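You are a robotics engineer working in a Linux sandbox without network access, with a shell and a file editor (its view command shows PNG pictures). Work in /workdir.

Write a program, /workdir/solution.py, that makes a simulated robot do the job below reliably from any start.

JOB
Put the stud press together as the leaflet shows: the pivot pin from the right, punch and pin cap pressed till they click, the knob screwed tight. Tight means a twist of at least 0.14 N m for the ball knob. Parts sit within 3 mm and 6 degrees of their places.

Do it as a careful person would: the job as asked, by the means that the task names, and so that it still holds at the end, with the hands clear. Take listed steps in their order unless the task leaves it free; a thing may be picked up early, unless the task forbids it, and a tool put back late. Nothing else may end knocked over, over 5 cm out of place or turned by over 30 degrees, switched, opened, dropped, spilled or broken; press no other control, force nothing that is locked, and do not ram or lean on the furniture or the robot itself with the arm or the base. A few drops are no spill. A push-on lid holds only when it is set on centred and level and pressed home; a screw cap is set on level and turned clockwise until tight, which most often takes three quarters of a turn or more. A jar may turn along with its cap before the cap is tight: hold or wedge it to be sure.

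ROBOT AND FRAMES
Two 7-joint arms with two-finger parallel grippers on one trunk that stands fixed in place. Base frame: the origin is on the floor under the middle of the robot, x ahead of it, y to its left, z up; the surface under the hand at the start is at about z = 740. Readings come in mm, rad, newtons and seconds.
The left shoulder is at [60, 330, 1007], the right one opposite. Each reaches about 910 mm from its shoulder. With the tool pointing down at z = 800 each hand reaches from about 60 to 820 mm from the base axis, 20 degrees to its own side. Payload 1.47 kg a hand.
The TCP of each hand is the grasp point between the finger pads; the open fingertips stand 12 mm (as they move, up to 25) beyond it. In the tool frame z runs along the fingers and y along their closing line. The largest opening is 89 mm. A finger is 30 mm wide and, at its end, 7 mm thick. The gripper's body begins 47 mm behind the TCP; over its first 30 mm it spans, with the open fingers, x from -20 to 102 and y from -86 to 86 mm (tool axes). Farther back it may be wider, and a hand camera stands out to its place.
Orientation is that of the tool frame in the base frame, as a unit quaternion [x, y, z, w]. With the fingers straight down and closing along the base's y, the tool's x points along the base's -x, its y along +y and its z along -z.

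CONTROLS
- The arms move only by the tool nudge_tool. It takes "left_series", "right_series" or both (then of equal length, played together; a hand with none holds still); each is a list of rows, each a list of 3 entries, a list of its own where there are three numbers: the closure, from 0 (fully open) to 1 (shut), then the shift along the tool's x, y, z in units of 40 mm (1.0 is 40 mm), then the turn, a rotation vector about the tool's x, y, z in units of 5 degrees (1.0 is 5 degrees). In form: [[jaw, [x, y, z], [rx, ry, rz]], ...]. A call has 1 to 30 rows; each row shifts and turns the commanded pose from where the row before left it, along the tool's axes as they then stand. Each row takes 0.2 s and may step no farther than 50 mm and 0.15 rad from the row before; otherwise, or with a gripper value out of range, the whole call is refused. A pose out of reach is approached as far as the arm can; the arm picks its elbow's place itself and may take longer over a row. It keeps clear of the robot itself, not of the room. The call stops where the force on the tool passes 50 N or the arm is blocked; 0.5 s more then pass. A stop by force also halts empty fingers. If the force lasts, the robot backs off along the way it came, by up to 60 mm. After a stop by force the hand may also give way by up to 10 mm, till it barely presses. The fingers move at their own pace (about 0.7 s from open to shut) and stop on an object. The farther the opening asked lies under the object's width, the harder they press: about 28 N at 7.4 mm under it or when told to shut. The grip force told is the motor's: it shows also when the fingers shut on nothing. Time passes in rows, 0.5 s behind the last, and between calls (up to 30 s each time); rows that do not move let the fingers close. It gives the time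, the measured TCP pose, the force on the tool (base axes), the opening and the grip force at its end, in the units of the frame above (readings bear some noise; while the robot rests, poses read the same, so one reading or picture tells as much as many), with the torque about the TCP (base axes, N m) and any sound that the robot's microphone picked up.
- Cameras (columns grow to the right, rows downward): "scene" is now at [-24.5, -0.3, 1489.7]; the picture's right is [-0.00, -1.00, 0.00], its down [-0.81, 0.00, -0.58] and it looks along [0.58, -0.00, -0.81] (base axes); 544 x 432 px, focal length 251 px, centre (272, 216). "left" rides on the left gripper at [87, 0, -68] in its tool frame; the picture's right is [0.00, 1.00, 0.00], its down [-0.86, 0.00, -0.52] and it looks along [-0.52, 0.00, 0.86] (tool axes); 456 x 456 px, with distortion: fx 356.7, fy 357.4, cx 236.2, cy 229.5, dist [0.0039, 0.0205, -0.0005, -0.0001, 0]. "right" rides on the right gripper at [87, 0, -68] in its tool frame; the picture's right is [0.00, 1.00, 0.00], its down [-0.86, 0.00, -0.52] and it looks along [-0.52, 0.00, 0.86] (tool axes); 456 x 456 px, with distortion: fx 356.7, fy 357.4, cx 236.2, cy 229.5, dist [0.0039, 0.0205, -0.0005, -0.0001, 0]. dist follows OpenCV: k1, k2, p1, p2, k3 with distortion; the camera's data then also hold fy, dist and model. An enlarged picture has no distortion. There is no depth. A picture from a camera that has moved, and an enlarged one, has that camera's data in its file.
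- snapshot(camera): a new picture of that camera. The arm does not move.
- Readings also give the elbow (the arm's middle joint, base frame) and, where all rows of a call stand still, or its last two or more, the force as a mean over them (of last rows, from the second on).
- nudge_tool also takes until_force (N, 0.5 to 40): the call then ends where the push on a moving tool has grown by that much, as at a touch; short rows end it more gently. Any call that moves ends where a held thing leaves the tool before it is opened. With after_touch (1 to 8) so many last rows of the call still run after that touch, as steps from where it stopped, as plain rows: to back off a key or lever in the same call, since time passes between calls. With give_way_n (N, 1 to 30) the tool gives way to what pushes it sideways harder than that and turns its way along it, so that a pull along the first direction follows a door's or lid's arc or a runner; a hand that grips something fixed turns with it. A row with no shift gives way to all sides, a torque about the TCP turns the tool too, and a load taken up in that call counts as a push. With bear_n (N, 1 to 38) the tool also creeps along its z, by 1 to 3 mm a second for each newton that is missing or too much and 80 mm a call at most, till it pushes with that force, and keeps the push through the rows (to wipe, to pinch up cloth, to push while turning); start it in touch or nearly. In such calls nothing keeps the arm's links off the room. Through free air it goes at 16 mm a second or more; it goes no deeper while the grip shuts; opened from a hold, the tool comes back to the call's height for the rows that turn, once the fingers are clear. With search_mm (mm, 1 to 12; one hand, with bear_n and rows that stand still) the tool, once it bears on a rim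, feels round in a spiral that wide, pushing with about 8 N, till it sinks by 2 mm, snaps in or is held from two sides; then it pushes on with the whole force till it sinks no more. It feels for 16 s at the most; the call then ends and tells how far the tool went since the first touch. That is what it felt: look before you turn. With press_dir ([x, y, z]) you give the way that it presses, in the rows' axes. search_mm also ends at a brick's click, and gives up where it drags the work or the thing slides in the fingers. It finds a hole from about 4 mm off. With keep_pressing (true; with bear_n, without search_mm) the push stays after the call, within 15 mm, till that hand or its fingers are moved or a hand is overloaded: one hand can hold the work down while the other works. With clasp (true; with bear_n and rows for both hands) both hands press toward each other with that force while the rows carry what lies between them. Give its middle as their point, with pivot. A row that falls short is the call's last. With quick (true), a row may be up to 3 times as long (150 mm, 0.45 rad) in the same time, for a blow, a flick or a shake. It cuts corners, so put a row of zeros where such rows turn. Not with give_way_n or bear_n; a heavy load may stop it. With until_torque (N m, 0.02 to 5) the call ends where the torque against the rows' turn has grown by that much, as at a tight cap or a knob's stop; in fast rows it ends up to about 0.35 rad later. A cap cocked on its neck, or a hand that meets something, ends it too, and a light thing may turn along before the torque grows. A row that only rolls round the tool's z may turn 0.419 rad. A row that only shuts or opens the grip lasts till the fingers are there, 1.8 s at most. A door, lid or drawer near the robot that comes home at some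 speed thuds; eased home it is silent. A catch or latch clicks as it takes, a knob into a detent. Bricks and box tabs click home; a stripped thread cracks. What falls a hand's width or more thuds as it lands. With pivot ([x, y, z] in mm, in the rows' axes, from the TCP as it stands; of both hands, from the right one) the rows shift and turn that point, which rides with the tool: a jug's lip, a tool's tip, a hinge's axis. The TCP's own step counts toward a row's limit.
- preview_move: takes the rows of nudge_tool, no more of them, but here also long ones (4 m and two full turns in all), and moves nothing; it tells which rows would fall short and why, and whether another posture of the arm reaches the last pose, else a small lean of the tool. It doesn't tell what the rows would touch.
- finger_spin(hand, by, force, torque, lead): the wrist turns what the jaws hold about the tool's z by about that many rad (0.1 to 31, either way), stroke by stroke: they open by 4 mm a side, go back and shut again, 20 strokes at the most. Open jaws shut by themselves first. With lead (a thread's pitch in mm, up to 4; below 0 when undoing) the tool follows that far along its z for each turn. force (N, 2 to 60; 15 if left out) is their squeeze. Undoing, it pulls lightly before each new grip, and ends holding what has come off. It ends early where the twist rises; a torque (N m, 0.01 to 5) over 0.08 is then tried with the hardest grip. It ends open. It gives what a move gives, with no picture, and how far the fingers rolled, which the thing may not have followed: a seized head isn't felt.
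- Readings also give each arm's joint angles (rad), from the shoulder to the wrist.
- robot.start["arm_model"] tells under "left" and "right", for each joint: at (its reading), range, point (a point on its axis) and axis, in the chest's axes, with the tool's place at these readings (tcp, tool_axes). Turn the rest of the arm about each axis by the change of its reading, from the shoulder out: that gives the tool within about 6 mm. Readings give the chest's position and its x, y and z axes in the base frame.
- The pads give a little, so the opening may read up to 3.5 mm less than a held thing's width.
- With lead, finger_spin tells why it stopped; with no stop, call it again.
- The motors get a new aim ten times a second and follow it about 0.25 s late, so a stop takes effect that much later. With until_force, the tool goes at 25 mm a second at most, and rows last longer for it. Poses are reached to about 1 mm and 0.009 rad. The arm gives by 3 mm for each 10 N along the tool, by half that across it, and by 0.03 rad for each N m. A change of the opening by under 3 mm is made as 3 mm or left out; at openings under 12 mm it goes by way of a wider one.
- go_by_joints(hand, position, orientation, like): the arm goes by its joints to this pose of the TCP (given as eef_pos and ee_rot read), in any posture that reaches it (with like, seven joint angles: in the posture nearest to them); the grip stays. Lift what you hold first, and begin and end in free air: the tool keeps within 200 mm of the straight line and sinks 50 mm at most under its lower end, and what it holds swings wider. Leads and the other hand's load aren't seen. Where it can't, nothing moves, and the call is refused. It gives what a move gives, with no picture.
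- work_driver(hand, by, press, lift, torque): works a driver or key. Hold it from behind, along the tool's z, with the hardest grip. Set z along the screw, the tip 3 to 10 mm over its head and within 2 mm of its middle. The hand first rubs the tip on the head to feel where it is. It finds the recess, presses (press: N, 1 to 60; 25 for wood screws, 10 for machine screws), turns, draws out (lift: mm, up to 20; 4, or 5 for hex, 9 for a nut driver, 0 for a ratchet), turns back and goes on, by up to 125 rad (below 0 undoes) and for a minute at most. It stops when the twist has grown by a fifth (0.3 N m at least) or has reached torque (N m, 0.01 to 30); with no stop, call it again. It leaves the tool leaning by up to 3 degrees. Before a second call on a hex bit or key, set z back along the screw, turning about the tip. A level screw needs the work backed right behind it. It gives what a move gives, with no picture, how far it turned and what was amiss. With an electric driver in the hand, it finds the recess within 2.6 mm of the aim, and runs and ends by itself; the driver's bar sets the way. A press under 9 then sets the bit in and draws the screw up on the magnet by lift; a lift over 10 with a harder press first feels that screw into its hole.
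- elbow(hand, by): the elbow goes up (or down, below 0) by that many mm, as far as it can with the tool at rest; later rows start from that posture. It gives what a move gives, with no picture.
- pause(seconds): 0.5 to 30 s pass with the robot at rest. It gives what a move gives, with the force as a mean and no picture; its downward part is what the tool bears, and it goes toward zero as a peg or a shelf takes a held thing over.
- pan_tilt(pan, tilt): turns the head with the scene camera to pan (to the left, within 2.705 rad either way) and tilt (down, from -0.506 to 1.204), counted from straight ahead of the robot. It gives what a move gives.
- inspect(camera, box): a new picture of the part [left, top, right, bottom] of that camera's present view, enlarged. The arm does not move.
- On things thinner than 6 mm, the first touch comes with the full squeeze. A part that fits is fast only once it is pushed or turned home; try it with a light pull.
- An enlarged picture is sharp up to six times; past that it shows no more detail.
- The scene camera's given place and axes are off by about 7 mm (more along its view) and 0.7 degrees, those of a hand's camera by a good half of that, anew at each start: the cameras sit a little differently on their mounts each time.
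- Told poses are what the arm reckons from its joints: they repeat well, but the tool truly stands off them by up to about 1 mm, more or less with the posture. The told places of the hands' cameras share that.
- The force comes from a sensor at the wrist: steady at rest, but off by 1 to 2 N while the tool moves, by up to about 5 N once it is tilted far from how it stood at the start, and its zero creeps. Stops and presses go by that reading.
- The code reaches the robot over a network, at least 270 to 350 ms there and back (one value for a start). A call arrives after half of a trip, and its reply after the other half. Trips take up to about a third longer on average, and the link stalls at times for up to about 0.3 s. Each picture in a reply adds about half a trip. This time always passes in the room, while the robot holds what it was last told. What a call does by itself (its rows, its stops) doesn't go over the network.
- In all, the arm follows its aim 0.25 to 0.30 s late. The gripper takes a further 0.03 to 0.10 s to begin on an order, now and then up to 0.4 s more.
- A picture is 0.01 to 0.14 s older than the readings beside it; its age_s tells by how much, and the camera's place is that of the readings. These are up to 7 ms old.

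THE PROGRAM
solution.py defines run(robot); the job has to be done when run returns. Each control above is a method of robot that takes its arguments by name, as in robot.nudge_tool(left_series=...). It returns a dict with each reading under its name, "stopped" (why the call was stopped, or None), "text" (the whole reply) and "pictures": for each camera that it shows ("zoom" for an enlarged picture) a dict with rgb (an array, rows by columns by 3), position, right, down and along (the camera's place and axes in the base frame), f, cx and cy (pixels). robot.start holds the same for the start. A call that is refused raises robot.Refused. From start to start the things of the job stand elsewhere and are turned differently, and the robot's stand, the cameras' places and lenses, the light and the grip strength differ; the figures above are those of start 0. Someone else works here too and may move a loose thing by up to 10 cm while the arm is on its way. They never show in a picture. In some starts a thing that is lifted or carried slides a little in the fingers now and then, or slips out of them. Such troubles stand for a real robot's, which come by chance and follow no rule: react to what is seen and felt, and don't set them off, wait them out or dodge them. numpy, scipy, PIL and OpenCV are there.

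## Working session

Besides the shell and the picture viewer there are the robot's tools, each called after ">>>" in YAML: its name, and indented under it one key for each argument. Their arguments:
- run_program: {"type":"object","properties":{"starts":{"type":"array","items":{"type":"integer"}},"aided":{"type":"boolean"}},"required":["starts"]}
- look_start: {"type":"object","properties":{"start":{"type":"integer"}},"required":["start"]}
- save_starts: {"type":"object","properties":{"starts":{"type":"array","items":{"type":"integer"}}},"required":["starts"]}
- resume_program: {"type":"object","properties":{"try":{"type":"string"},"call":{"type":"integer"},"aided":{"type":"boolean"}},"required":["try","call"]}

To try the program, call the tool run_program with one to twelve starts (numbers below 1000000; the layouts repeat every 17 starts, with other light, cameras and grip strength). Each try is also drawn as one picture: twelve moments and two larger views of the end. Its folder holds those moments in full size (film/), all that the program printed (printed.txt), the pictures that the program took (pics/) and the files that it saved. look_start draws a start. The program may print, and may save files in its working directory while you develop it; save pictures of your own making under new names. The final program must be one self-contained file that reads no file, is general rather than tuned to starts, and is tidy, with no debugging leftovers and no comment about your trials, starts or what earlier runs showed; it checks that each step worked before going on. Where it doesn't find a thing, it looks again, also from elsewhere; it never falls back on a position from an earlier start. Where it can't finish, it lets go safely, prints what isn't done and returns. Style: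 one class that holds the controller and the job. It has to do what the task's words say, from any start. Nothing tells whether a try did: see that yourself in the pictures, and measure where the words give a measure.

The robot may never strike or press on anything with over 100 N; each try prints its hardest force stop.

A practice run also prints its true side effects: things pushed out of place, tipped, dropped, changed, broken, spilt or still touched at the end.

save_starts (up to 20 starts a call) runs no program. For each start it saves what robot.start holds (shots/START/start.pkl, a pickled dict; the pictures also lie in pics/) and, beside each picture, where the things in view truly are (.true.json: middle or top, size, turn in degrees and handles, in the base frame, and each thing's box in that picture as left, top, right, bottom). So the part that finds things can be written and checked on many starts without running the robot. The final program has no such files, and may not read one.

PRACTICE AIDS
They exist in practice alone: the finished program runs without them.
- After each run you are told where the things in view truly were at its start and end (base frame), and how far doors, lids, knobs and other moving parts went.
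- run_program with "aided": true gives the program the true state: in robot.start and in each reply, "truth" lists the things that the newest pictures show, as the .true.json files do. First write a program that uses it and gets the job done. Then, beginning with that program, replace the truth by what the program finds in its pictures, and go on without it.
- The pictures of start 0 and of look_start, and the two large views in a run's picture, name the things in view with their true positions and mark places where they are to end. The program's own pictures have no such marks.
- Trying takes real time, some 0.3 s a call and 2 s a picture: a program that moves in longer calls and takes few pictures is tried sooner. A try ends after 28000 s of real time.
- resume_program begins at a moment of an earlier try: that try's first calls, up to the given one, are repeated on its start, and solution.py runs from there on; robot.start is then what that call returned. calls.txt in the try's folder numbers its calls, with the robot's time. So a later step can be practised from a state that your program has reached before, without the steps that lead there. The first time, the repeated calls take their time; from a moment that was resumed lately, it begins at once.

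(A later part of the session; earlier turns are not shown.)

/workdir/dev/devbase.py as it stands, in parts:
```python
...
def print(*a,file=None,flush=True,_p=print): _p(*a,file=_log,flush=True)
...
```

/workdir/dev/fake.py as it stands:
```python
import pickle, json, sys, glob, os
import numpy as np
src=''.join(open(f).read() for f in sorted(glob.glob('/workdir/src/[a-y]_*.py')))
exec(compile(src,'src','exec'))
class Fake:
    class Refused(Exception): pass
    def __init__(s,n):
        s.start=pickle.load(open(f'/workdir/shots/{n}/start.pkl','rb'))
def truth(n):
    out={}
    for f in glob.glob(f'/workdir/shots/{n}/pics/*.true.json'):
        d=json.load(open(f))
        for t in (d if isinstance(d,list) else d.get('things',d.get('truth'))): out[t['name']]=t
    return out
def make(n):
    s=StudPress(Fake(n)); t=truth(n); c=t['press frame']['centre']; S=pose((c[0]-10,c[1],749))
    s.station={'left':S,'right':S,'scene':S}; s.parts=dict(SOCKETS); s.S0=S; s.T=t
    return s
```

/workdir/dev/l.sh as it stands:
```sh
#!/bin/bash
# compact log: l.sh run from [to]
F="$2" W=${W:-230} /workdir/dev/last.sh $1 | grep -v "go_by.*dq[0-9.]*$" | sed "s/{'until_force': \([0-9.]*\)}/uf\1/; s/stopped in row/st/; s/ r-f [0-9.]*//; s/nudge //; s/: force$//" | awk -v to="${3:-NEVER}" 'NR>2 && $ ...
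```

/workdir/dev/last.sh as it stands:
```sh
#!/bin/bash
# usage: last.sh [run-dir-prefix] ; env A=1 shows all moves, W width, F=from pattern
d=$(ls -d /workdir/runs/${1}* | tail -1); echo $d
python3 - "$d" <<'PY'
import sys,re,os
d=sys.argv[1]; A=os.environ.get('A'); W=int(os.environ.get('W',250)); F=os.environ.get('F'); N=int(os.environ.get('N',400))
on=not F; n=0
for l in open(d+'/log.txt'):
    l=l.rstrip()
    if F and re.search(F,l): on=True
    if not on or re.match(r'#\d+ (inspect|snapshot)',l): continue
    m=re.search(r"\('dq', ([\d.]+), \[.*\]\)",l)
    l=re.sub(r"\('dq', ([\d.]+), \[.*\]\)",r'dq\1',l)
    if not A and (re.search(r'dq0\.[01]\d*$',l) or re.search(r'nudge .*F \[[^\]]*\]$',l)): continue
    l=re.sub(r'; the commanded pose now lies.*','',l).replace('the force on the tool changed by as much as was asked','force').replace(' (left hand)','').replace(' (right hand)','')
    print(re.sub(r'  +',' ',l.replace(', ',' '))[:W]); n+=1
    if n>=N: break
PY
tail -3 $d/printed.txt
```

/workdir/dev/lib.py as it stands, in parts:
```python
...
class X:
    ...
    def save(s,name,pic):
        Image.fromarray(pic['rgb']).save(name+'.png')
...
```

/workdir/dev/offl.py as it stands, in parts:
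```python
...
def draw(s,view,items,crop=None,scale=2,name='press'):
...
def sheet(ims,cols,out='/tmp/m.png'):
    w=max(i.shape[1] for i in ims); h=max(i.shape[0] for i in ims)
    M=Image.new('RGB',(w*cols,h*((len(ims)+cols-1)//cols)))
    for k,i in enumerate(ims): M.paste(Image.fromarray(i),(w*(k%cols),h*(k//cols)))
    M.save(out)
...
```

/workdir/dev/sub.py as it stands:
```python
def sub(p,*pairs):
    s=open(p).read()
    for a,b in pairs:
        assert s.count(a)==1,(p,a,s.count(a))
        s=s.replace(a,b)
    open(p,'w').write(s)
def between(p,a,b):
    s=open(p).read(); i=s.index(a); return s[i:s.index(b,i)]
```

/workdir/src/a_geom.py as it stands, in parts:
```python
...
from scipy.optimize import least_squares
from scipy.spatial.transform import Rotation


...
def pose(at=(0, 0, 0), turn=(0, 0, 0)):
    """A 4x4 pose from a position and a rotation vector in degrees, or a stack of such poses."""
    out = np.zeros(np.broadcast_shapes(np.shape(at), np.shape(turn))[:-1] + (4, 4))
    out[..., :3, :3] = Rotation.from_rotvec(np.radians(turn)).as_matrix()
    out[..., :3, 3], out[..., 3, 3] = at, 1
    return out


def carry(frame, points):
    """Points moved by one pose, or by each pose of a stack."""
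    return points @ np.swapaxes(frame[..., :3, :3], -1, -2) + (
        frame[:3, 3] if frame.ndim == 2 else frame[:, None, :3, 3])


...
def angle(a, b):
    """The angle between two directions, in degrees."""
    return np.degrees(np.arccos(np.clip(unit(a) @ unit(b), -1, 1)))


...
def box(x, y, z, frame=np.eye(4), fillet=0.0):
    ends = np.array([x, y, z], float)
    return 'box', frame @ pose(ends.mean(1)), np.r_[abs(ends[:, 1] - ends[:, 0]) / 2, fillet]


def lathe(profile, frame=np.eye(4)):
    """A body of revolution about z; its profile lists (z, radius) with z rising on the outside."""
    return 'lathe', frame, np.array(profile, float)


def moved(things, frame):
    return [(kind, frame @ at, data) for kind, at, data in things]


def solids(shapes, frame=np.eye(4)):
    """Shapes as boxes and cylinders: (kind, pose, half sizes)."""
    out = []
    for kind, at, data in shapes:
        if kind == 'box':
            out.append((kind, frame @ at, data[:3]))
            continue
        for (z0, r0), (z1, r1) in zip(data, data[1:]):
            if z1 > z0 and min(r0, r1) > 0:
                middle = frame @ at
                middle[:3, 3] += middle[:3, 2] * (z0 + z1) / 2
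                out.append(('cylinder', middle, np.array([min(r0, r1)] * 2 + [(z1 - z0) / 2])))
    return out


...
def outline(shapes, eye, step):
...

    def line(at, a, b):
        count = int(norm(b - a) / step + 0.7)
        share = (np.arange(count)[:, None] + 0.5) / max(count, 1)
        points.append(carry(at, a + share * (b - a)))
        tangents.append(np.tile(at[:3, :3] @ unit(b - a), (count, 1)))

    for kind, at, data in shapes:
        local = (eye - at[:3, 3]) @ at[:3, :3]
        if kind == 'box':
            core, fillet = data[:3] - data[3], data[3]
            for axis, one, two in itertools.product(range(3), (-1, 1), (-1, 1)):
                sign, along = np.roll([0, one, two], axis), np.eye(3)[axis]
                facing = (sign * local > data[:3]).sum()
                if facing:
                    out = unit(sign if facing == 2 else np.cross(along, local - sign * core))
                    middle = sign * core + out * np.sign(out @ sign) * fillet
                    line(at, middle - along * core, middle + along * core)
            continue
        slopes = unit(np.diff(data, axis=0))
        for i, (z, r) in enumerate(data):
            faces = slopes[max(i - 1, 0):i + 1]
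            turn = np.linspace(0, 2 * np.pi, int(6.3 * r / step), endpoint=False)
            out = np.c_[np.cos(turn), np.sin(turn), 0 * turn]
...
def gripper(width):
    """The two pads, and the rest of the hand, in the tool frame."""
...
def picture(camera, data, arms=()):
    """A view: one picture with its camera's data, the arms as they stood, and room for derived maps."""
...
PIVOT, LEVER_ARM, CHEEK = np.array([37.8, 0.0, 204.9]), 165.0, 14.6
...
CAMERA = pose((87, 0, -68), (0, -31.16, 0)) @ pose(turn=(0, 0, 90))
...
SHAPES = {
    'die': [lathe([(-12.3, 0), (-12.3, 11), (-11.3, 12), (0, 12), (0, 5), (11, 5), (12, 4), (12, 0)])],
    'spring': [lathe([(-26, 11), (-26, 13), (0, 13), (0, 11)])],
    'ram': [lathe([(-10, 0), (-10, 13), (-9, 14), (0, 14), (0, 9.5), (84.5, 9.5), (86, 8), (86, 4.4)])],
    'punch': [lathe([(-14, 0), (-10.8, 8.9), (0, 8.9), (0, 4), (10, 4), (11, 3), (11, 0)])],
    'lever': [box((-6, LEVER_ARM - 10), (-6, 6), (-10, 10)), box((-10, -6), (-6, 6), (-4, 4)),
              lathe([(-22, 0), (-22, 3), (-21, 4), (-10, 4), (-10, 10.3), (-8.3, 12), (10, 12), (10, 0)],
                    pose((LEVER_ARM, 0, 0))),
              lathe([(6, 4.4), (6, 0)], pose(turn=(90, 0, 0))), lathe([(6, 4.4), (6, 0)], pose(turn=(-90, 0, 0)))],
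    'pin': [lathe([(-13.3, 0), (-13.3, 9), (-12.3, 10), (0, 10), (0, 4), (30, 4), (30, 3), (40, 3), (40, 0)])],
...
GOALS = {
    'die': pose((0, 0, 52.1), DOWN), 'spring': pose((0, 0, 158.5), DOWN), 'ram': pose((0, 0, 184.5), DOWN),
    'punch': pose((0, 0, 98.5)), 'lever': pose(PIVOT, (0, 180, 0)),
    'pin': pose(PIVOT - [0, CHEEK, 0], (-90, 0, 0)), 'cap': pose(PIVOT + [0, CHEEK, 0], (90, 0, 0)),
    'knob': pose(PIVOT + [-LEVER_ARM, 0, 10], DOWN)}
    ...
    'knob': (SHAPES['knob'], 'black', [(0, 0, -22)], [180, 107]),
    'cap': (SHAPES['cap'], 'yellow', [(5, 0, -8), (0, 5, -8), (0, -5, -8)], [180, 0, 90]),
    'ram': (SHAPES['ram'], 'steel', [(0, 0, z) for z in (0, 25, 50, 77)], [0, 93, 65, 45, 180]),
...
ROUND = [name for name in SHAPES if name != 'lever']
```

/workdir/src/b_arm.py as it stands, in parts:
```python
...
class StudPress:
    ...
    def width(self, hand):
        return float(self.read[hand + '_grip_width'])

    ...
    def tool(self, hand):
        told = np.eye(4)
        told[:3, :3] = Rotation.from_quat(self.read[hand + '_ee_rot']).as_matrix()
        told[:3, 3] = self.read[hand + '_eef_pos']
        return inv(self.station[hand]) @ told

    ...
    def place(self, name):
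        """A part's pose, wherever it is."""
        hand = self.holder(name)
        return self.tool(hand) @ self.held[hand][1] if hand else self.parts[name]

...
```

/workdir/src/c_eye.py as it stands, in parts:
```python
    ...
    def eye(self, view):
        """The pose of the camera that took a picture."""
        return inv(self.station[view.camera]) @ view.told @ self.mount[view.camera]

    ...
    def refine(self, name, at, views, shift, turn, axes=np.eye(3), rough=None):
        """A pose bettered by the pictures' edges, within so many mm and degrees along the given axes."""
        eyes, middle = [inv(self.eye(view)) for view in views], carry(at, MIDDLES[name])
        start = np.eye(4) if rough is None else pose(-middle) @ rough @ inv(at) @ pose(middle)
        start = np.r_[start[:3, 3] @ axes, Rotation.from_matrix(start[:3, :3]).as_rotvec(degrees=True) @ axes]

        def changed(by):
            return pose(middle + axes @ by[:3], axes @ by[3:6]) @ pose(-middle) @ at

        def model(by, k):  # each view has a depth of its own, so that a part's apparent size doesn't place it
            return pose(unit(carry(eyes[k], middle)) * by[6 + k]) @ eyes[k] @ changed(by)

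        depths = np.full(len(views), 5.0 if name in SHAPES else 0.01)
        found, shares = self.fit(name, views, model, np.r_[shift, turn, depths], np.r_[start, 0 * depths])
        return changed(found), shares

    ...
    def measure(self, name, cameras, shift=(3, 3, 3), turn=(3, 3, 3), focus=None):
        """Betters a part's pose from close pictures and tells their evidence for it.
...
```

View /workdir/m1.png

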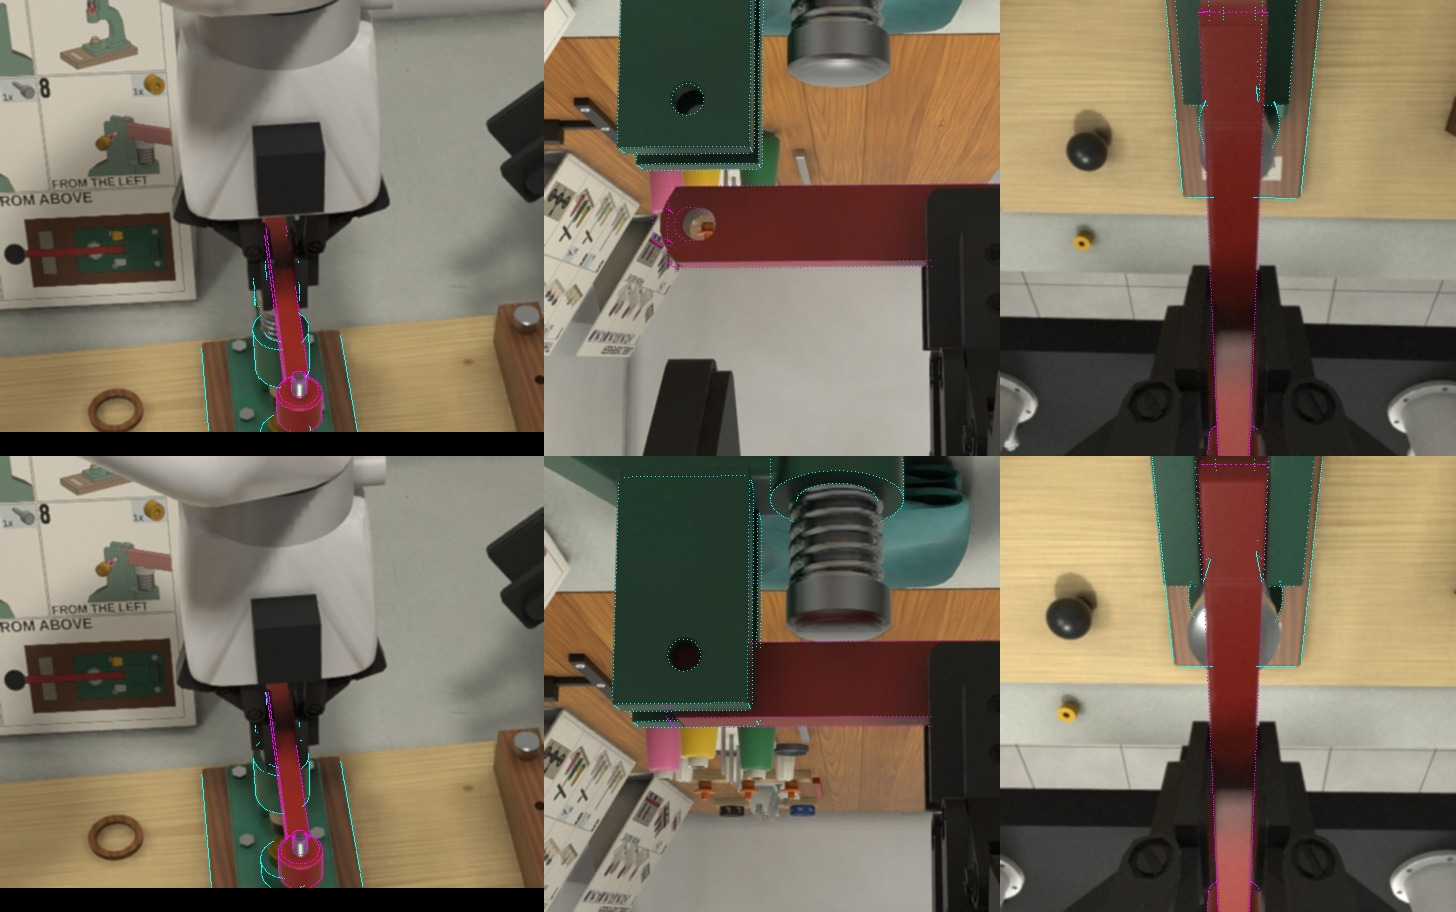

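```bash
cd /workdir && python3 - <<'E'
from PIL import Image
M=Image.new('RGB',(1500,1000))
fs=['039_start48/M30','039_start48/M31','039_start48/M32','039_start35/M30','039_start35/M31','039_start43/M39']
for k,f in enumerate(fs):
    i=Image.open(f'runs/{f}_lever.jpg'); i=i.crop((544+50,120,544+300,370)).resize((500,500),Image.BICUBIC); M.paste(i,(500*(k%3),500*(k//3)))
M.save('m1.png')
E
```

```text
(no output)
```

View /workdir/m1.png

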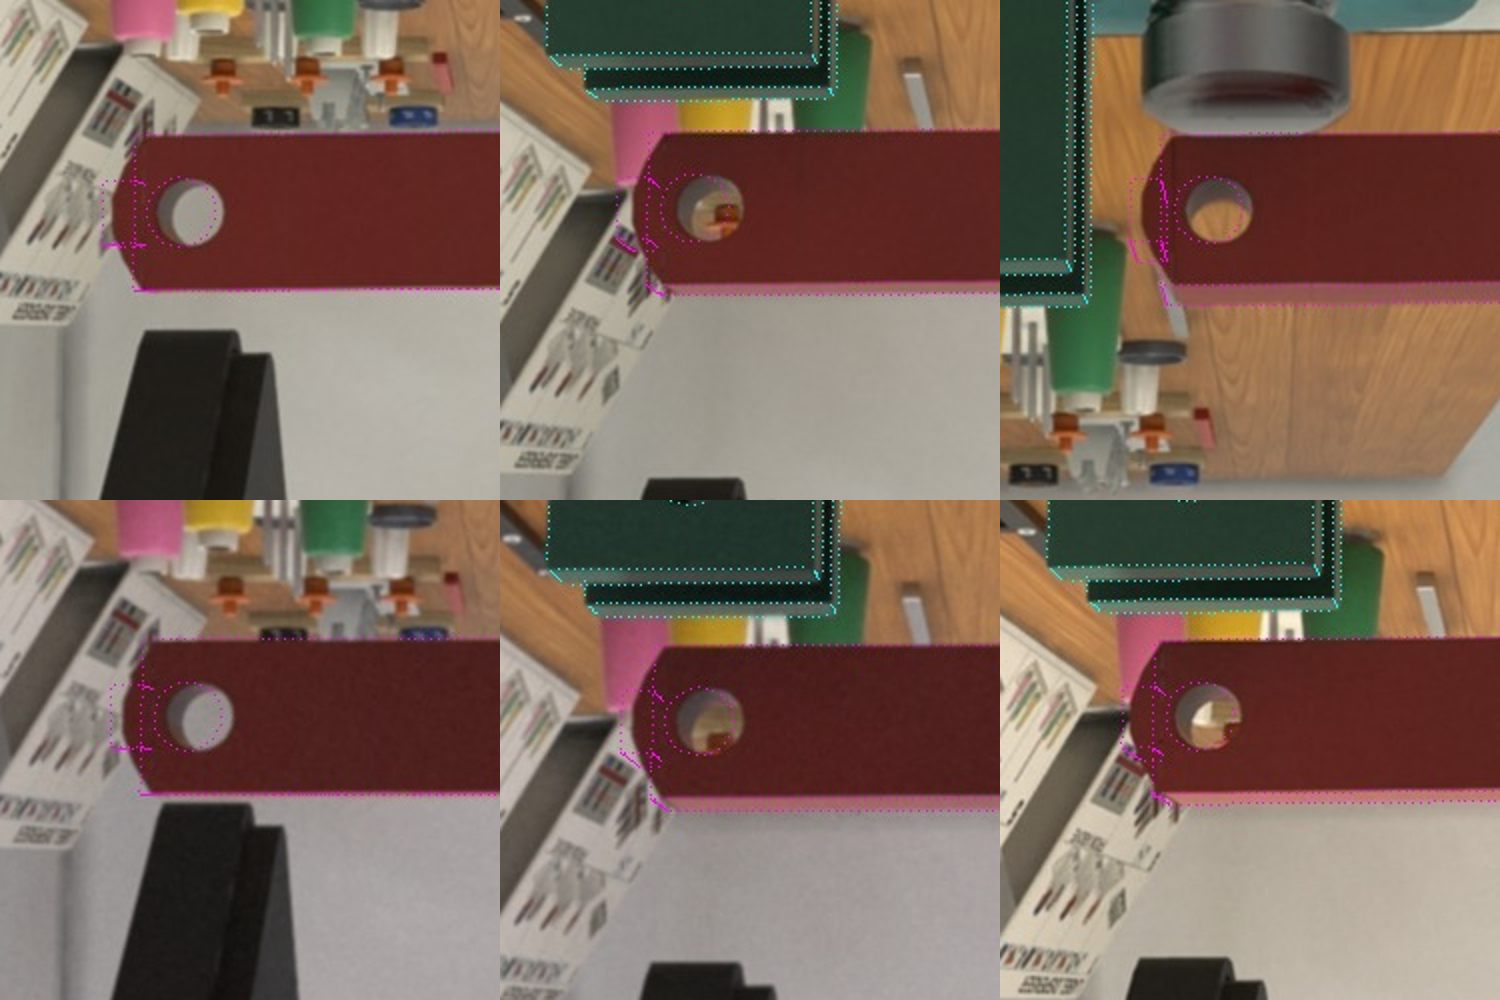

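```bash
cd /workdir && cat runs/039_start48/pics/337_zoom.json; echo; for s in 48 35 43; do ls runs/039_start$s/pics | grep json | tr '\n' ' ' | sed 's/_zoom.json//g' | cut -c1-700; echo; grep -B3 -E "^  M[0-9]+ lever srl" runs/039_start$s/log.txt | grep "inspect scene" | tr '\n' ' '; echo; done
```

```text
{"position": [515.2, -300.2, 1022.2], "right": [-1.0, -0.0023, 0.0015], "down": [0.0012, 0.1449, 0.9894], "along": [-0.0025, 0.9894, -0.1449], "f": 976.8, "cx": 304.9, "cy": 331.5, "age_s": 0.023}
000_left.json 000_right.json 000_scene.json 006 007 008 009 010 011 015 016 017 018 022 023 024 025 029 036 041 042 043 044 048 049 050 051 054 060 064 072 086 087 088 091 092 093 099 100 101 112 119 135 136 138 140 141 142 148 149 150 159 165 176 177 197 198 199 201 202 203 211 212 213 220 224 237 238 251 252 268 269 270 290 291 292 301 309 321 322 323 326 327 328 332 333 334 336 337 338 342 351 352 353 355 356 357 

#282 inspect scene #286 inspect scene #292 inspect scene #296 inspect scene 
000_left.json 000_right.json 000_scene.json 006 007 008 009 010 011 014 015 016 017 021 022 023 024 027 033 038 039 040 042 047 048 049 050 053 058 066 074 088 089 090 092 093 094 100 101 102 114 118 131 132 133 136 137 138 143 144 145 151 155 166 167 182 183 184 186 187 188 196 197 198 203 206 218 219 232 233 248 249 250 271 272 273 281 289 302 303 304 306 307 308 312 313 314 316 317 318 323 331 332 333 335 336 337 351 352 353 354 355 356 367 371 377 381 386 389 

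#263 inspect scene #267 inspect scene #273 inspect scene #277 inspect scene #313 inspect scene 
000_left.json 000_right.json 000_scene.json 006 007 008 009 010 011 014 015 016 017 021 022 023 024 027 033 038 039 041 042 046 047 048 049 052 057 065 073 090 091 092 095 096 097 103 104 105 118 127 147 148 149 152 153 154 159 160 161 167 174 187 188 189 190 191 194 195 196 198 199 200 201 202 204 205 206 207 211 212 213 214 220 221 222 223 229 230 231 232 243 257 258 274 275 276 279 280 281 290 291 292 298 301 312 313 326 327 347 349 350 371 372 373 383 391 403 404 405 408 409 410 414 415 416 420 421 422 426 436 437 438 440 441 442 455 456 457 458 460 461 471 474 484 485 486 488 489 490 509 510 511 512 513 514 519 525 537 538 539 540 541 542 544 545 546 571 572 573 

#357 inspect scene #361 inspect scene #367 inspect scene #373 inspect scene #410 inspect scene #485 inspect scene 
```

```bash
cd /workdir && cat > dev/replay.py <<'E'
# offline: re-run measure() on saved pictures
exec(open('/workdir/dev/offl.py').read())
class Re(StudPress):
    def body(s,hand,posture=None,margin=0): return solids(sum(gripper(s.width(hand)),[]),s.tool(hand))
    def look(s,camera,*a,**k): return picture(camera,s.pics[camera],sum((moved(s.body(h),s.station[h]) for h in s.hands),[]))
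    def note(s,name,views,at,rough,fine,ev,sh): s.last=(views,at,rough,fine,ev,sh)
    def load(s,run,ids,widths):
        s.pics={}
        for cam,i in ids.items():
            d=json.load(open(f'/workdir/runs/{run}/pics/{i:03d}_zoom.json')); d['rgb']=np.array(Image.open(f'/workdir/runs/{run}/pics/{i:03d}_zoom.png').convert('RGB')); s.pics[cam]=d
            if cam!='scene':
                T=picture(cam,d).told@inv(CAMERA); s.read[cam+'_eef_pos']=T[:3,3]; s.read[cam+'_ee_rot']=Rotation.from_matrix(T[:3,:3]).as_quat(); s.read[cam+'_grip_width']=widths[cam]
def restate(run,name):
    d=pickle.load(open(f'/workdir/runs/{run}/s_{name}.pkl','rb')); s=Re(Fake(0))
    for k in('views','plain'): d.pop(k)
    s.__dict__.update(d); return s
E
cat > /tmp/t.py <<'E'
exec(open('/workdir/dev/replay.py').read())
R={'039_start48':((321,326,332,336),-1.3,(-46,-47,-80,-48)),'039_start35':((302,306,312,316),-2.0,(-45,-47,-80,-47)),'039_start43':((403,408,414,420),-2.8,(-45,-47,-79,-47))}
ims=[]
for run,(ids,y,tr) in R.items():
    s=restate(run,'punch'); s.frame=pose((0,y,0)); s.parts.update({k:pose((0,y,0))@GOALS[k] for k in s.done}); s.parts.pop('lever')
    s.held['left']=('lever',pose((75,0,17),(0,0,180)))
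    for k,(i,sh,tu) in enumerate(zip(ids,((3,1,3),(1.2,.4,1.2),(1,.5,1),(1,.3,1)),((1.5,4,1.5),(.6,1.6,.6),(.5,1,.5),(.5,1,.3)))):
        s.load(run,dict(scene=i,right=i+1,left=i+2),dict(left=12,right=89))
        if s.place('lever')[0,3]<-50: s.held['left']=('lever',pose((-75,0,17)))
        keep=s.held['left']; out=[]
        for cams in (['scene'],['left'],['right'],['scene','right','left']):
            s.held['left']=keep; s.measure('lever',cams,sh,tu,((20,0,0),60)); v,at,ro,fi,ev,shares=s.last
            out.append(f"{''.join(c[0] for c in cams)} {ro[0,3]:.1f}/{fi[0,3]:.1f} z{fi[2,3]:.1f} e{ev.max():.2f}")
        print(run,k,'before',at[:3,3],'true',tr[k]+83.2,' | '.join(out),'grip',s.held['left'][1][:3,3])
        if k==1: ims+= [draw(s,v[j],[(SHAPES['lever'],fi)],(fi[:3,3] if j else carry(fi,np.array([165,0,0])),150),3,'lever') for j in range(3)]
sheet(ims,3,'m1.png')
E
OMP_NUM_THREADS=1 python3 /tmp/t.py
```

```text
039_start48 0 before [ 38.15  -1.77 255.35] true 37.2 s 37.5/38.5 z256.3 e0.13 | l 36.7/38.1 z254.2 e0.26 | r 37.4/38.4 z254.9 e0.24 | srl 37.4/38.6 z255.0 e0.23 grip [75.5   0.43 17.36]
039_start48 1 before [ 36.82  -1.7  235.73] true 36.2 s 36.8/37.1 z235.9 e0.17 | l 36.5/37.2 z234.8 e0.20 | r 36.1/37.0 z235.6 e0.19 | srl 36.0/37.1 z235.6 e0.19 grip [75.74  0.15 17.49]
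039_start48 2 before [  4.23  -1.32 208.71] true 3.200000000000003 s 4.3/4.3 z208.9 e0.15 | l 3.2/4.1 z207.9 e0.24 | r 3.8/4.8 z208.9 e0.18 | srl 3.4/4.5 z208.8 e0.23 grip [76.05 -0.11 17.44]
039_start48 3 before [ 36.62  -1.06 208.85] true 35.2 s 36.6/36.6 z209.1 e0.21 | l 36.3/36.9 z208.3 e0.19 | r 37.4/37.5 z208.9 e0.08 | srl 35.8/36.8 z209.0 e0.21 grip [76.19  0.08 17.28]
039_start35 0 before [ 38.27  -1.09 255.09] true 38.2 s 38.1/38.3 z254.9 e0.11 | l 38.0/38.6 z254.1 e0.29 | r 38.4/40.0 z254.4 e0.22 | srl 37.7/39.9 z254.7 e0.29 grip [76.59  0.07 17.43]
039_start35 1 before [ 37.6   -1.32 234.69] true 36.2 s 37.6/37.6 z234.8 e0.09 | l 38.4/38.1 z233.8 e0.24 | r 36.7/37.6 z235.2 e0.18 | srl 36.7/37.6 z235.2 e0.22 grip [76.54  0.06 16.91]
039_start35 2 before [  4.64  -1.85 207.54] true 3.200000000000003 s 4.5/4.6 z207.5 e0.07 | l 3.9/4.6 z206.6 e0.25 | r 3.7/5.4 z207.5 e0.20 | srl 4.1/5.3 z207.5 e0.24 grip [77.24 -0.41 17.  ]
039_start35 3 before [ 38.35  -0.76 207.97] true 36.2 s 38.0/38.3 z208.0 e0.10 | l 38.2/38.7 z207.4 e0.23 | r 38.4/38.9 z207.8 e0.10 | srl 38.3/39.1 z207.9 e0.23 grip [78.03  0.14 17.05]
039_start43 0 before [ 38.64  -2.42 254.69] true 38.2 s 37.7/39.9 z256.6 e0.12 | l 38.0/38.6 z255.7 e0.25 | r 38.4/39.6 z254.8 e0.23 | srl 37.9/38.8 z255.0 e0.23 grip [75.16  0.6  16.74]
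039_start43 1 before [ 37.34  -2.97 234.76] true 36.2 s 37.7/37.7 z234.3 e0.06 | l 36.3/36.7 z235.0 e0.21 | r 36.5/37.8 z235.1 e0.16 | srl 35.7/37.6 z235.0 e0.21 grip [75.39  0.3  16.47]
039_start43 2 before [  5.15  -2.43 208.39] true 4.200000000000003 s 5.1/5.1 z208.5 e0.07 | l 4.5/5.0 z208.6 e0.23 | r 5.2/6.1 z208.4 e0.15 | srl 4.3/5.4 z208.3 e0.17 grip [75.64 -0.11 16.52]
039_start43 3 before [ 37.77  -1.97 208.52] true 36.2 s 38.1/37.7 z208.8 e0.11 | l 36.8/37.6 z209.3 e0.20 | r 37.8/38.2 z208.3 e0.07 | srl 38.3/38.2 z208.5 e0.12 grip [76.05  0.24 16.57]
```

```bash
cd /workdir && python3 - <<'E'
exec(open('dev/sub.py').read())
sub('src/a_geom.py',
("from scipy.spatial.transform import Rotation\n","from scipy.spatial import ConvexHull\nfrom scipy.spatial.transform import Rotation\n"),
('''def moved(things, frame):''','''def hull(corners):
    """The convex body with these corners."""
    return 'hull', np.eye(4), ConvexHull(corners)


def moved(things, frame):'''),
('''    for kind, at, data in shapes:
        if kind == 'box':
            out.append((kind, frame @ at, data[:3]))
''','''    for kind, at, data in shapes:
        if kind == 'hull':
            kind, at, data = box(*zip(data.min_bound, data.max_bound), at)
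        if kind == 'box':
            out.append((kind, frame @ at, data[:3]))
'''),
('''        local = (eye - at[:3, 3]) @ at[:3, :3]
''','''        local = (eye - at[:3, 3]) @ at[:3, :3]
        if kind == 'hull':
            for (face, corner), beside in np.ndenumerate(data.neighbors):
                planes = data.equations[[face, beside]]
                if face < beside and angle(*planes[:, :3]) > 1 and (planes @ np.r_[local, 1]).max() > 0:
                    line(at, *data.points[np.delete(data.simplices[face], corner)])
            continue
'''),
('''    'lever': [box((-6, LEVER_ARM - 10), (-6, 6), (-10, 10)), box((-10, -6), (-6, 6), (-4, 4)),
''','''    'lever': [hull([(x, y, s * z) for x, z in ((-9.9, 1.5), (-8.9, 4.6), (-6, 10), (LEVER_ARM - 10, 10))
                    for y in (-6, 6) for s in (-1, 1)]),
'''),
("lathe([(6, 4.4), (6, 0)], pose(turn=(90, 0, 0))), lathe([(6, 4.4), (6, 0)], pose(turn=(-90, 0, 0)))]","lathe([(6, 4.2), (6, 0)], pose(turn=(90, 0, 0))), lathe([(6, 4.2), (6, 0)], pose(turn=(-90, 0, 0)))]"),
("[(5, 0, -8), (0, 5, -8), (0, -5, -8)]","[(6, 0, -8), (-3, 5, -8), (-3, -5, -8)]"),
)
E
grep -n "shapes\[0\]\|SHAPES\[name\]\[0\]" src/*.py; OMP_NUM_THREADS=1 python3 /tmp/t.py
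```

```text
src/c_eye.py:132:                step = 5 * norm(carry(at, shapes[0][1][:3, 3])) / view.f
src/d_job.py:238:        plan = self.plan_pick(hand, name, grasp(0, 0, fingertip(0) - SHAPES[name][0][2][0, 0]), 0)
039_start48 0 before [ 38.15  -1.77 255.35] true 37.2 s 37.2/38.3 z256.1 e0.14 | l 37.6/38.3 z254.4 e0.26 | r 37.5/38.7 z255.0 e0.25 | srl 37.7/38.8 z255.0 e0.25 grip [75.66  0.43 17.35]
039_start48 1 before [ 36.98  -1.7  235.74] true 36.2 s 37.0/37.1 z235.8 e0.22 | l 36.9/37.2 z236.0 e0.24 | r 36.1/37.2 z235.6 e0.20 | srl 36.1/37.2 z235.6 e0.21 grip [75.88  0.16 17.5 ]
039_start48 2 before [  4.37  -1.33 208.71] true 3.200000000000003 s 4.6/4.4 z209.0 e0.15 | l 4.1/4.2 z208.2 e0.23 | r 3.9/4.8 z208.8 e0.18 | srl 4.2/4.6 z208.8 e0.22 grip [76.1  -0.08 17.44]
039_start48 3 before [ 36.67  -1.09 208.86] true 35.2 s 36.3/36.6 z209.2 e0.20 | l 36.4/36.9 z208.5 e0.18 | r 37.1/37.5 z208.9 e0.08 | srl 36.2/36.8 z209.0 e0.20 grip [76.25  0.11 17.26]
039_start35 0 before [ 38.27  -1.09 255.09] true 38.2 s 37.4/38.3 z254.9 e0.06 | l 39.0/39.2 z254.4 e0.31 | r 38.6/40.3 z254.4 e0.26 | srl 38.5/40.0 z254.5 e0.28 grip [76.71  0.41 17.6 ]
039_start35 1 before [ 37.73  -1.66 234.51] true 36.2 s 37.5/37.7 z234.6 e0.10 | l 37.5/37.8 z233.7 e0.24 | r 36.3/37.6 z235.2 e0.19 | srl 36.3/37.5 z235.2 e0.24 grip [76.52  0.34 16.94]
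039_start35 2 before [  4.62  -2.13 207.51] true 3.200000000000003 s 4.6/4.6 z207.5 e0.05 | l 4.3/5.2 z206.3 e0.23 | r 3.7/5.3 z207.6 e0.21 | srl 4.0/5.2 z207.5 e0.23 grip [77.08 -0.22 16.99]
039_start35 3 before [ 38.19  -0.95 207.98] true 36.2 s 38.1/38.2 z208.0 e0.10 | l 36.8/38.0 z208.4 e0.26 | r 38.5/39.0 z207.7 e0.11 | srl 38.0/39.2 z207.9 e0.23 grip [78.09  0.27 17.06]
039_start43 0 before [ 38.64  -2.42 254.69] true 38.2 s 38.7/39.6 z256.2 e0.10 | l 38.2/38.8 z255.7 e0.28 | r 38.5/39.7 z254.8 e0.26 | srl 38.0/39.1 z254.9 e0.27 grip [75.42  0.69 16.8 ]
039_start43 1 before [ 37.6   -3.05 234.7 ] true 36.2 s 37.7/37.7 z235.3 e0.06 | l 37.0/37.4 z235.2 e0.23 | r 36.3/38.1 z235.1 e0.17 | srl 36.8/37.7 z235.0 e0.19 grip [75.56  0.24 16.5 ]
039_start43 2 before [  5.32  -2.36 208.36] true 4.200000000000003 s 4.8/5.3 z208.4 e0.08 | l 4.5/5.0 z208.4 e0.20 | r 4.9/6.1 z208.4 e0.18 | srl 4.4/5.6 z208.4 e0.19 grip [75.81 -0.07 16.5 ]
039_start43 3 before [ 37.94  -2.   208.53] true 36.2 s 38.3/37.9 z208.9 e0.14 | l 38.0/38.0 z208.4 e0.17 | r 38.0/38.1 z208.3 e0.06 | srl 38.1/38.0 z208.5 e0.17 grip [75.88  0.25 16.57]
```

```bash
cd /workdir && python3 - <<'E'
exec(open('dev/sub.py').read())
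sub('src/c_eye.py',("5.0 if name in SHAPES else 0.01","5.0 if name in ROUND else 0.01"))
E
OMP_NUM_THREADS=1 python3 /tmp/t.py
```

```text
039_start48 0 before [ 38.15  -1.77 255.35] true 37.2 s 37.2/38.3 z256.0 e0.14 | l 37.6/37.5 z253.7 e0.26 | r 37.5/37.9 z255.0 e0.25 | srl 37.7/37.6 z254.9 e0.25 grip [74.46  0.48 17.45]
039_start48 1 before [ 35.79  -1.75 235.64] true 36.2 s 36.0/36.2 z235.5 e0.22 | l 36.0/35.7 z235.1 e0.25 | r 35.8/36.0 z235.5 e0.21 | srl 35.9/36.0 z235.5 e0.22 grip [74.69  0.26 17.62]
039_start48 2 before [  3.18  -1.43 208.58] true 3.200000000000003 s 3.6/3.4 z208.6 e0.14 | l 3.2/3.1 z207.4 e0.24 | r 3.4/3.4 z208.6 e0.19 | srl 3.2/3.4 z208.6 e0.23 grip [74.89 -0.04 17.56]
039_start48 3 before [ 35.46  -1.13 208.74] true 35.2 s 35.6/35.6 z208.8 e0.20 | l 35.1/35.0 z208.5 e0.22 | r 35.3/35.1 z208.7 e0.06 | srl 35.5/35.4 z208.8 e0.20 grip [74.78  0.15 17.47]
039_start35 0 before [ 38.27  -1.09 255.09] true 38.2 s 37.4/38.3 z254.9 e0.06 | l 39.0/39.0 z254.2 e0.31 | r 38.6/39.1 z254.2 e0.26 | srl 38.5/38.5 z254.5 e0.28 grip [75.2   0.13 17.6 ]
039_start35 1 before [ 36.21  -1.4  234.52] true 36.2 s 36.7/36.2 z234.6 e0.10 | l 36.1/35.9 z234.4 e0.28 | r 36.0/36.3 z235.0 e0.21 | srl 35.8/36.0 z235.2 e0.24 grip [74.97  0.27 16.96]
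039_start35 2 before [  3.07  -2.09 207.49] true 3.200000000000003 s 3.2/3.1 z207.4 e0.06 | l 3.2/3.5 z206.1 e0.28 | r 3.3/3.6 z207.2 e0.21 | srl 3.2/3.5 z207.4 e0.25 grip [75.44 -0.2  17.09]
039_start35 3 before [ 36.55  -0.99 207.88] true 36.2 s 35.8/36.5 z207.9 e0.11 | l 36.3/36.5 z207.3 e0.28 | r 36.9/36.3 z207.5 e0.07 | srl 35.3/35.8 z207.7 e0.27 grip [74.66  0.28 17.29]
039_start43 0 before [ 38.64  -2.42 254.69] true 38.2 s 38.7/39.8 z256.1 e0.10 | l 38.2/38.3 z255.3 e0.28 | r 38.5/38.8 z254.6 e0.26 | srl 38.0/37.9 z254.7 e0.27 grip [74.26  0.67 16.98]
039_start43 1 before [ 36.44  -3.04 234.52] true 36.2 s 35.4/35.6 z236.7 e0.06 | l 36.9/37.0 z234.7 e0.23 | r 36.0/36.6 z234.9 e0.17 | srl 36.4/36.5 z234.9 e0.19 grip [74.32  0.33 16.59]
039_start43 2 before [  4.08  -2.48 208.26] true 4.200000000000003 s 4.0/4.1 z208.3 e0.09 | l 4.2/4.5 z208.1 e0.21 | r 4.5/4.7 z208.3 e0.18 | srl 4.2/4.6 z208.4 e0.20 grip [74.82  0.   16.46]
039_start43 3 before [ 36.95  -2.1  208.58] true 36.2 s 37.1/37.4 z208.5 e0.11 | l 37.0/36.9 z208.7 e0.18 | r 36.7/36.6 z208.2 e0.08 | srl 36.9/37.0 z208.2 e0.18 grip [74.83  0.32 16.82]
```

View /workdir/m1.png

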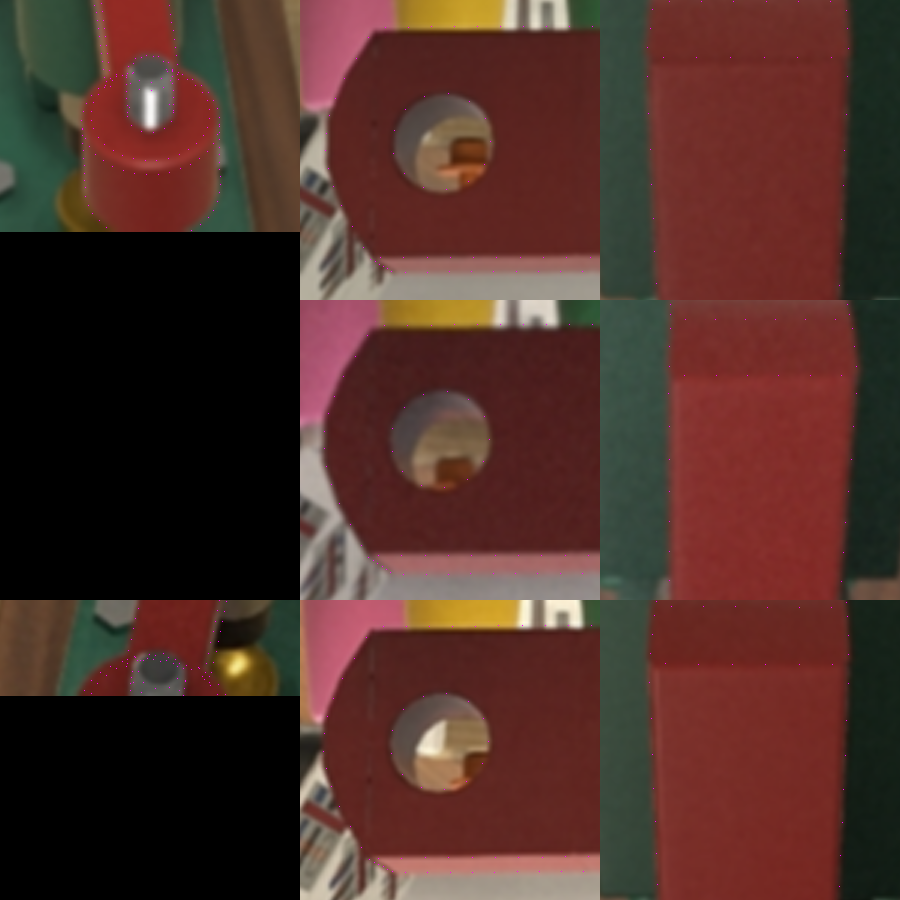

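```bash
cd /workdir && dev/l.sh 039_start43 "CHECKPOINT spring" "CHECKPOINT ram" | cut -c1-210 | head -60;  A=1 dev/l.sh 039_start43 "CHECKPOINT cap" "NEVER" | grep -v go_by | cut -c1-220 | head -60
```

```text
/workdir/runs/039_start43
CHECKPOINT spring 133 359 cpu 82 MB 1357
 M16 frame s at [-0.2 -0.0 -0.0] ax [-0.0 0.0 1.0] d [0.0 -0.0 -0.0] 0.0 ev [0.33] sh [0.93] ('true' [10.0 0.0 108.0] 0)
 M17 ram l at [166.6 139.2 7.3] ax [0.71 0.015 0.704] d [0.8 0.1 0.0] 0.5 ev [0.18] sh [0.66] ('true' [192.0 140.0 33.0] 48)
#146 t279 l [180.7 143.5 43.1] w 31.4 F [-0.2 -0.8 -0.7] uf7
#148 t282 l [180.0 143.9 97.8] w 0.0 F [-0.2 -0.9 -0.6] st 3: the held thing left the tool; the commanded pose is now the measured one
At the ram: the ram slipped out.
#150 t286 l [147.3 155.4 127.1] w 12.2 F [-0.4 -1.0 -0.3] uf12
#151 t289 r [-75.9 -481.7 419.2] w 35.2 F [-0.7 0.3 -0.0] uf12
 M18 frame s at [-0.2 -0.0 -0.0] ax [-0.0 0.0 1.0] d [-0.0 -0.0 -0.0] 0.0 ev [0.33] sh [0.95] ('true' [10.0 0.0 108.0] 0)
 M19 spring srl at [0.3 -0.2 158.3] ax [0.03 -0.014 -0.999] d [0.1 -0.0 -0.2] 1.9 ev [0.07 -0.0 -0.0] sh [0.87 0.0 0.0] ('true' [0.0 0.0 171.0] 0)
 M20 frame s at [-0.2 -0.0 -0.0] ax [-0.0 0.0 1.0] d [0.0 0.0 -0.0] 0.0 ev [0.33] sh [0.93] ('true' [10.0 0.0 108.0] 0)
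 M21 spring srl at [-0.8 0.2 158.0] ax [0.009 -0.021 -1.0] d [-0.7 0.5 -0.5] 1.3 ev [0.0 0.27 -0.0] sh [0.15 0.71 0.0] ('true' [0.0 0.0 171.0] 0)
 M22 frame s at [-0.2 0.0 -0.0] ax [-0.0 0.0 1.0] d [-0.0 0.0 -0.0] 0.0 ev [0.33] sh [0.93] ('true' [10.0 0.0 108.0] 0)
 M23 ram at [0.0 0.0 0.0] ax [0.0 0.0 1.0] d [0.0 0.0 0.0] 0.0 ev [0.0] sh ('true' [196.0 138.0 34.0] 44)
 M24 ram sllrr at [170.1 136.0 6.8] ax [0.685 0.015 0.729] d [0.0 0.0 0.0] 0.0 ev [0.4 0.24 0.07 0.01 -0.0] sh ('true' [196.0 138.0 34.0] 44)
 M25 ram l at [169.7 136.7 6.9] ax [0.698 0.013 0.716] d [-0.7 0.2 -0.0] 0.7 ev [0.19] sh [0.89] ('true' [196.0 138.0 34.0] 44)
#210 t386 l [182.9 140.9 43.0] w 30.7 F [-0.4 -1.0 -0.3] uf7
#214 go_by_joints REFUSED it found no way there; nothing moved
 M26 ram lr at [-28.8 -13.6 324.9] ax [0.003 -0.066 -0.998] d [1.2 0.3 -0.9] 0.8 ev [0.19 0.16] sh [0.84 0.73] ('true' [-29.0 -15.0 286.0] 178)
#223 t412 r [-29.8 -11.8 350.7] w 40.3 F [-0.7 0.2 0.1] uf7
 M27 ram srl at [0.0 -0.3 295.8] ax [-0.001 0.019 -1.0] d [0.2 0.1 -0.6] 1.1 ev [0.03 0.16 0.27] sh [0.9 0.81 0.75] ('true' [0.0 0.0 258.0] 179)
 M28 ram srl at [-0.5 -0.3 277.1] ax [0.002 0.002 -1.0] d [0.2 0.0 0.2] 0.2 ev [0.08 0.15 0.21] sh [0.97 0.85 0.83] ('true' [0.0 0.0 239.0] 180)
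#244 t450 r [-1.3 0.7 257.6] w 27.5 F [-0.2 1.2 -0.2] uf4
#245 t456 r [-0.5 -0.1 221.4] w 27.5 F [-0.3 2.5 -0.0] uf4 st 26
#247 t460 r [-0.4 0.7 210.3] w 27.5 F [0.1 3.6 0.3] uf4
 M29 ram srl at [-0.4 -0.3 184.3] ax [-0.001 0.001 -1.0] d [-0.2 -0.3 -0.2] 0.1 ev [0.07 0.1 0.14] sh [0.9 0.79 0.81] ('true' [0.0 0.0 146.0] 180)
/workdir/runs/039_start43
CHECKPOINT cap 463 951 cpu 155 MB 1453
 M53 frame s at [-0.1 -2.7 -0.0] ax [-0.0 0.0 1.0] d [0.2 -0.0 -0.0] 0.0 ev [0.28] sh [0.93] ('true' [10.0 -2.0 108.0] 0)
#469 t852 r [-76.4 -482.3 374.5] w 46.1 F [-0.7 0.4 -0.0]
 M54 knob r at [-124.0 99.0 -0.0] ax [-0.002 0.007 -1.0] d [-0.2 -0.1 -0.0] 0.4 ev [0.56] sh [0.92] ('true' [-124.0 99.0 19.0] 0)
#475 t861 r [-123.4 98.0 70.4] w 46.1 F [-0.4 0.1 -0.2]
#476 t864 r [-124.1 98.1 35.1] w 46.1 F [-0.5 0.0 -0.3] uf7
#477 t865 r [-124.1 98.2 35.5] w 32.6 F [-0.6 -0.1 -0.2]
#478 t867 r [-124.9 98.2 90.3] w 32.6 F [-0.7 0.3 -0.6]
#480 t870 r [-127.3 -5.0 287.9] w 32.6 F [-0.9 -0.1 -1.0]
 M55 lever srl at [37.5 -1.8 205.3] ax [0.021 -0.009 -1.0] d [-0.2 -0.1 -0.1] 0.7 ev [0.04 0.28 0.24] sh [0.77 0.82 0.84] ('true' [-45.0 -4.0 209.0] 1)
 M56 knob srl at [-127.0 -4.6 252.2] ax [0.007 -0.001 -1.0] d [0.1 0.5 -0.4] 0.5 ev [-0.0 0.57 0.18] sh [0.45 0.87 0.73] ('true' [-127.0 -4.0 272.0] 0)
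#491 t886 r [-127.1 -6.9 265.3] w 32.6 F [-0.5 0.0 -0.7]
 M57 knob srl at [-127.6 -6.6 230.0] ax [0.0 -0.006 -1.0] d [-0.6 -0.0 0.1] 0.5 ev [-0.01 0.45 0.2] sh [0.55 0.83 0.74] ('true' [-128.0 -6.0 249.0] 1)
#495 t891 r [-127.6 -7.1 264.9] w 32.6 F [-0.7 -0.1 -0.3]
#496 t893 r [-126.8 -6.2 255.2] w 32.6 F [-0.9 -0.1 0.2] uf3 st 9
#501 t933 finge r [-127.5 -5.0 255.7] w 48.3 F [-0.9 -0.2 -0.1] {'by': 8 'force': 20 'torque': 0.18 'lead': 1.25} fingers rolled: 7.994 | strokes: 4
#502 t935 r [-127.5 -5.3 247.9] w 48.3 F [-0.8 0.0 -0.1]
#503 t966 finge r [-128.1 -5.9 249.9] w 48.3 F [-0.7 0.4 -0.2] {'by': 8 'force': 20 'torque': 0.18 'lead': 1.25} fingers rolled: 7.994 | strokes: 4
#504 t968 r [-127.5 -4.6 247.7] w 48.3 F [-1.1 0.2 0.1]
#505 t1008 finge r [-127.4 -5.5 249.3] w 48.3 F [-0.7 0.0 -0.2] {'by': 8 'force': 20 'torque': 0.18 'lead': 1.25} fingers rolled: 7.994 | strokes: 4
#506 t1009 r [-127.3 -4.4 248.5] w 48.3 F [-0.9 0.1 -0.1]
#507 t1050 finge r [-127.2 -3.8 251.5] w 48.3 F [-0.8 0.3 -0.5] {'by': 8 'force': 20 'torque': 0.18 'lead': 1.25} fingers rolled: 7.994 | strokes: 5
#508 t1051 r [-127.3 -5.2 247.6] w 48.3 F [-1.0 0.1 -0.0]
#509 t1079 finge r [-127.9 -3.5 248.6] w 48.3 F [-0.7 0.3 -0.3] {'by': 8 'force': 20 'torque': 0.18 'lead': 1.25} fingers rolled: 5.219 | strokes: 4 | stopped: the twist at the wrist rose to the torque asked for
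#510 t1080 r [-127.8 -4.3 248.5] w 48.3 F [-0.7 0.6 -0.1]
#511 t1082 r [-127.6 -4.6 248.5] w 32.6 F [-0.8 0.5 0.3]
#512 t1083 r [-127.6 -4.6 248.5] w 32.6 F [-0.8 0.5 0.2]
#513 t1085 r [-127.8 -4.0 248.3] w 32.6 F [-0.9 2.0 1.7]
twist 0.24 32.6
#514 t1086 r [-127.6 -4.9 248.1] w 47.7 F [-0.6 0.2 -0.0]
#515 t1088 r [-127.6 -5.4 298.3] w 47.7 F [-0.2 0.1 -0.3]
 M58 knob srl at [-126.8 -4.8 212.0] ax [0.045 -0.003 -0.999] d [-0.2 0.0 0.1] 2.6 ev [0.26 0.46 -0.0] sh [0.94 0.91 0.0] ('true' [-127.0 -5.0 231.0] 1)
CHECKPOINT knob 518 1358 cpu 165 MB 1453
The stud press is put together.
```

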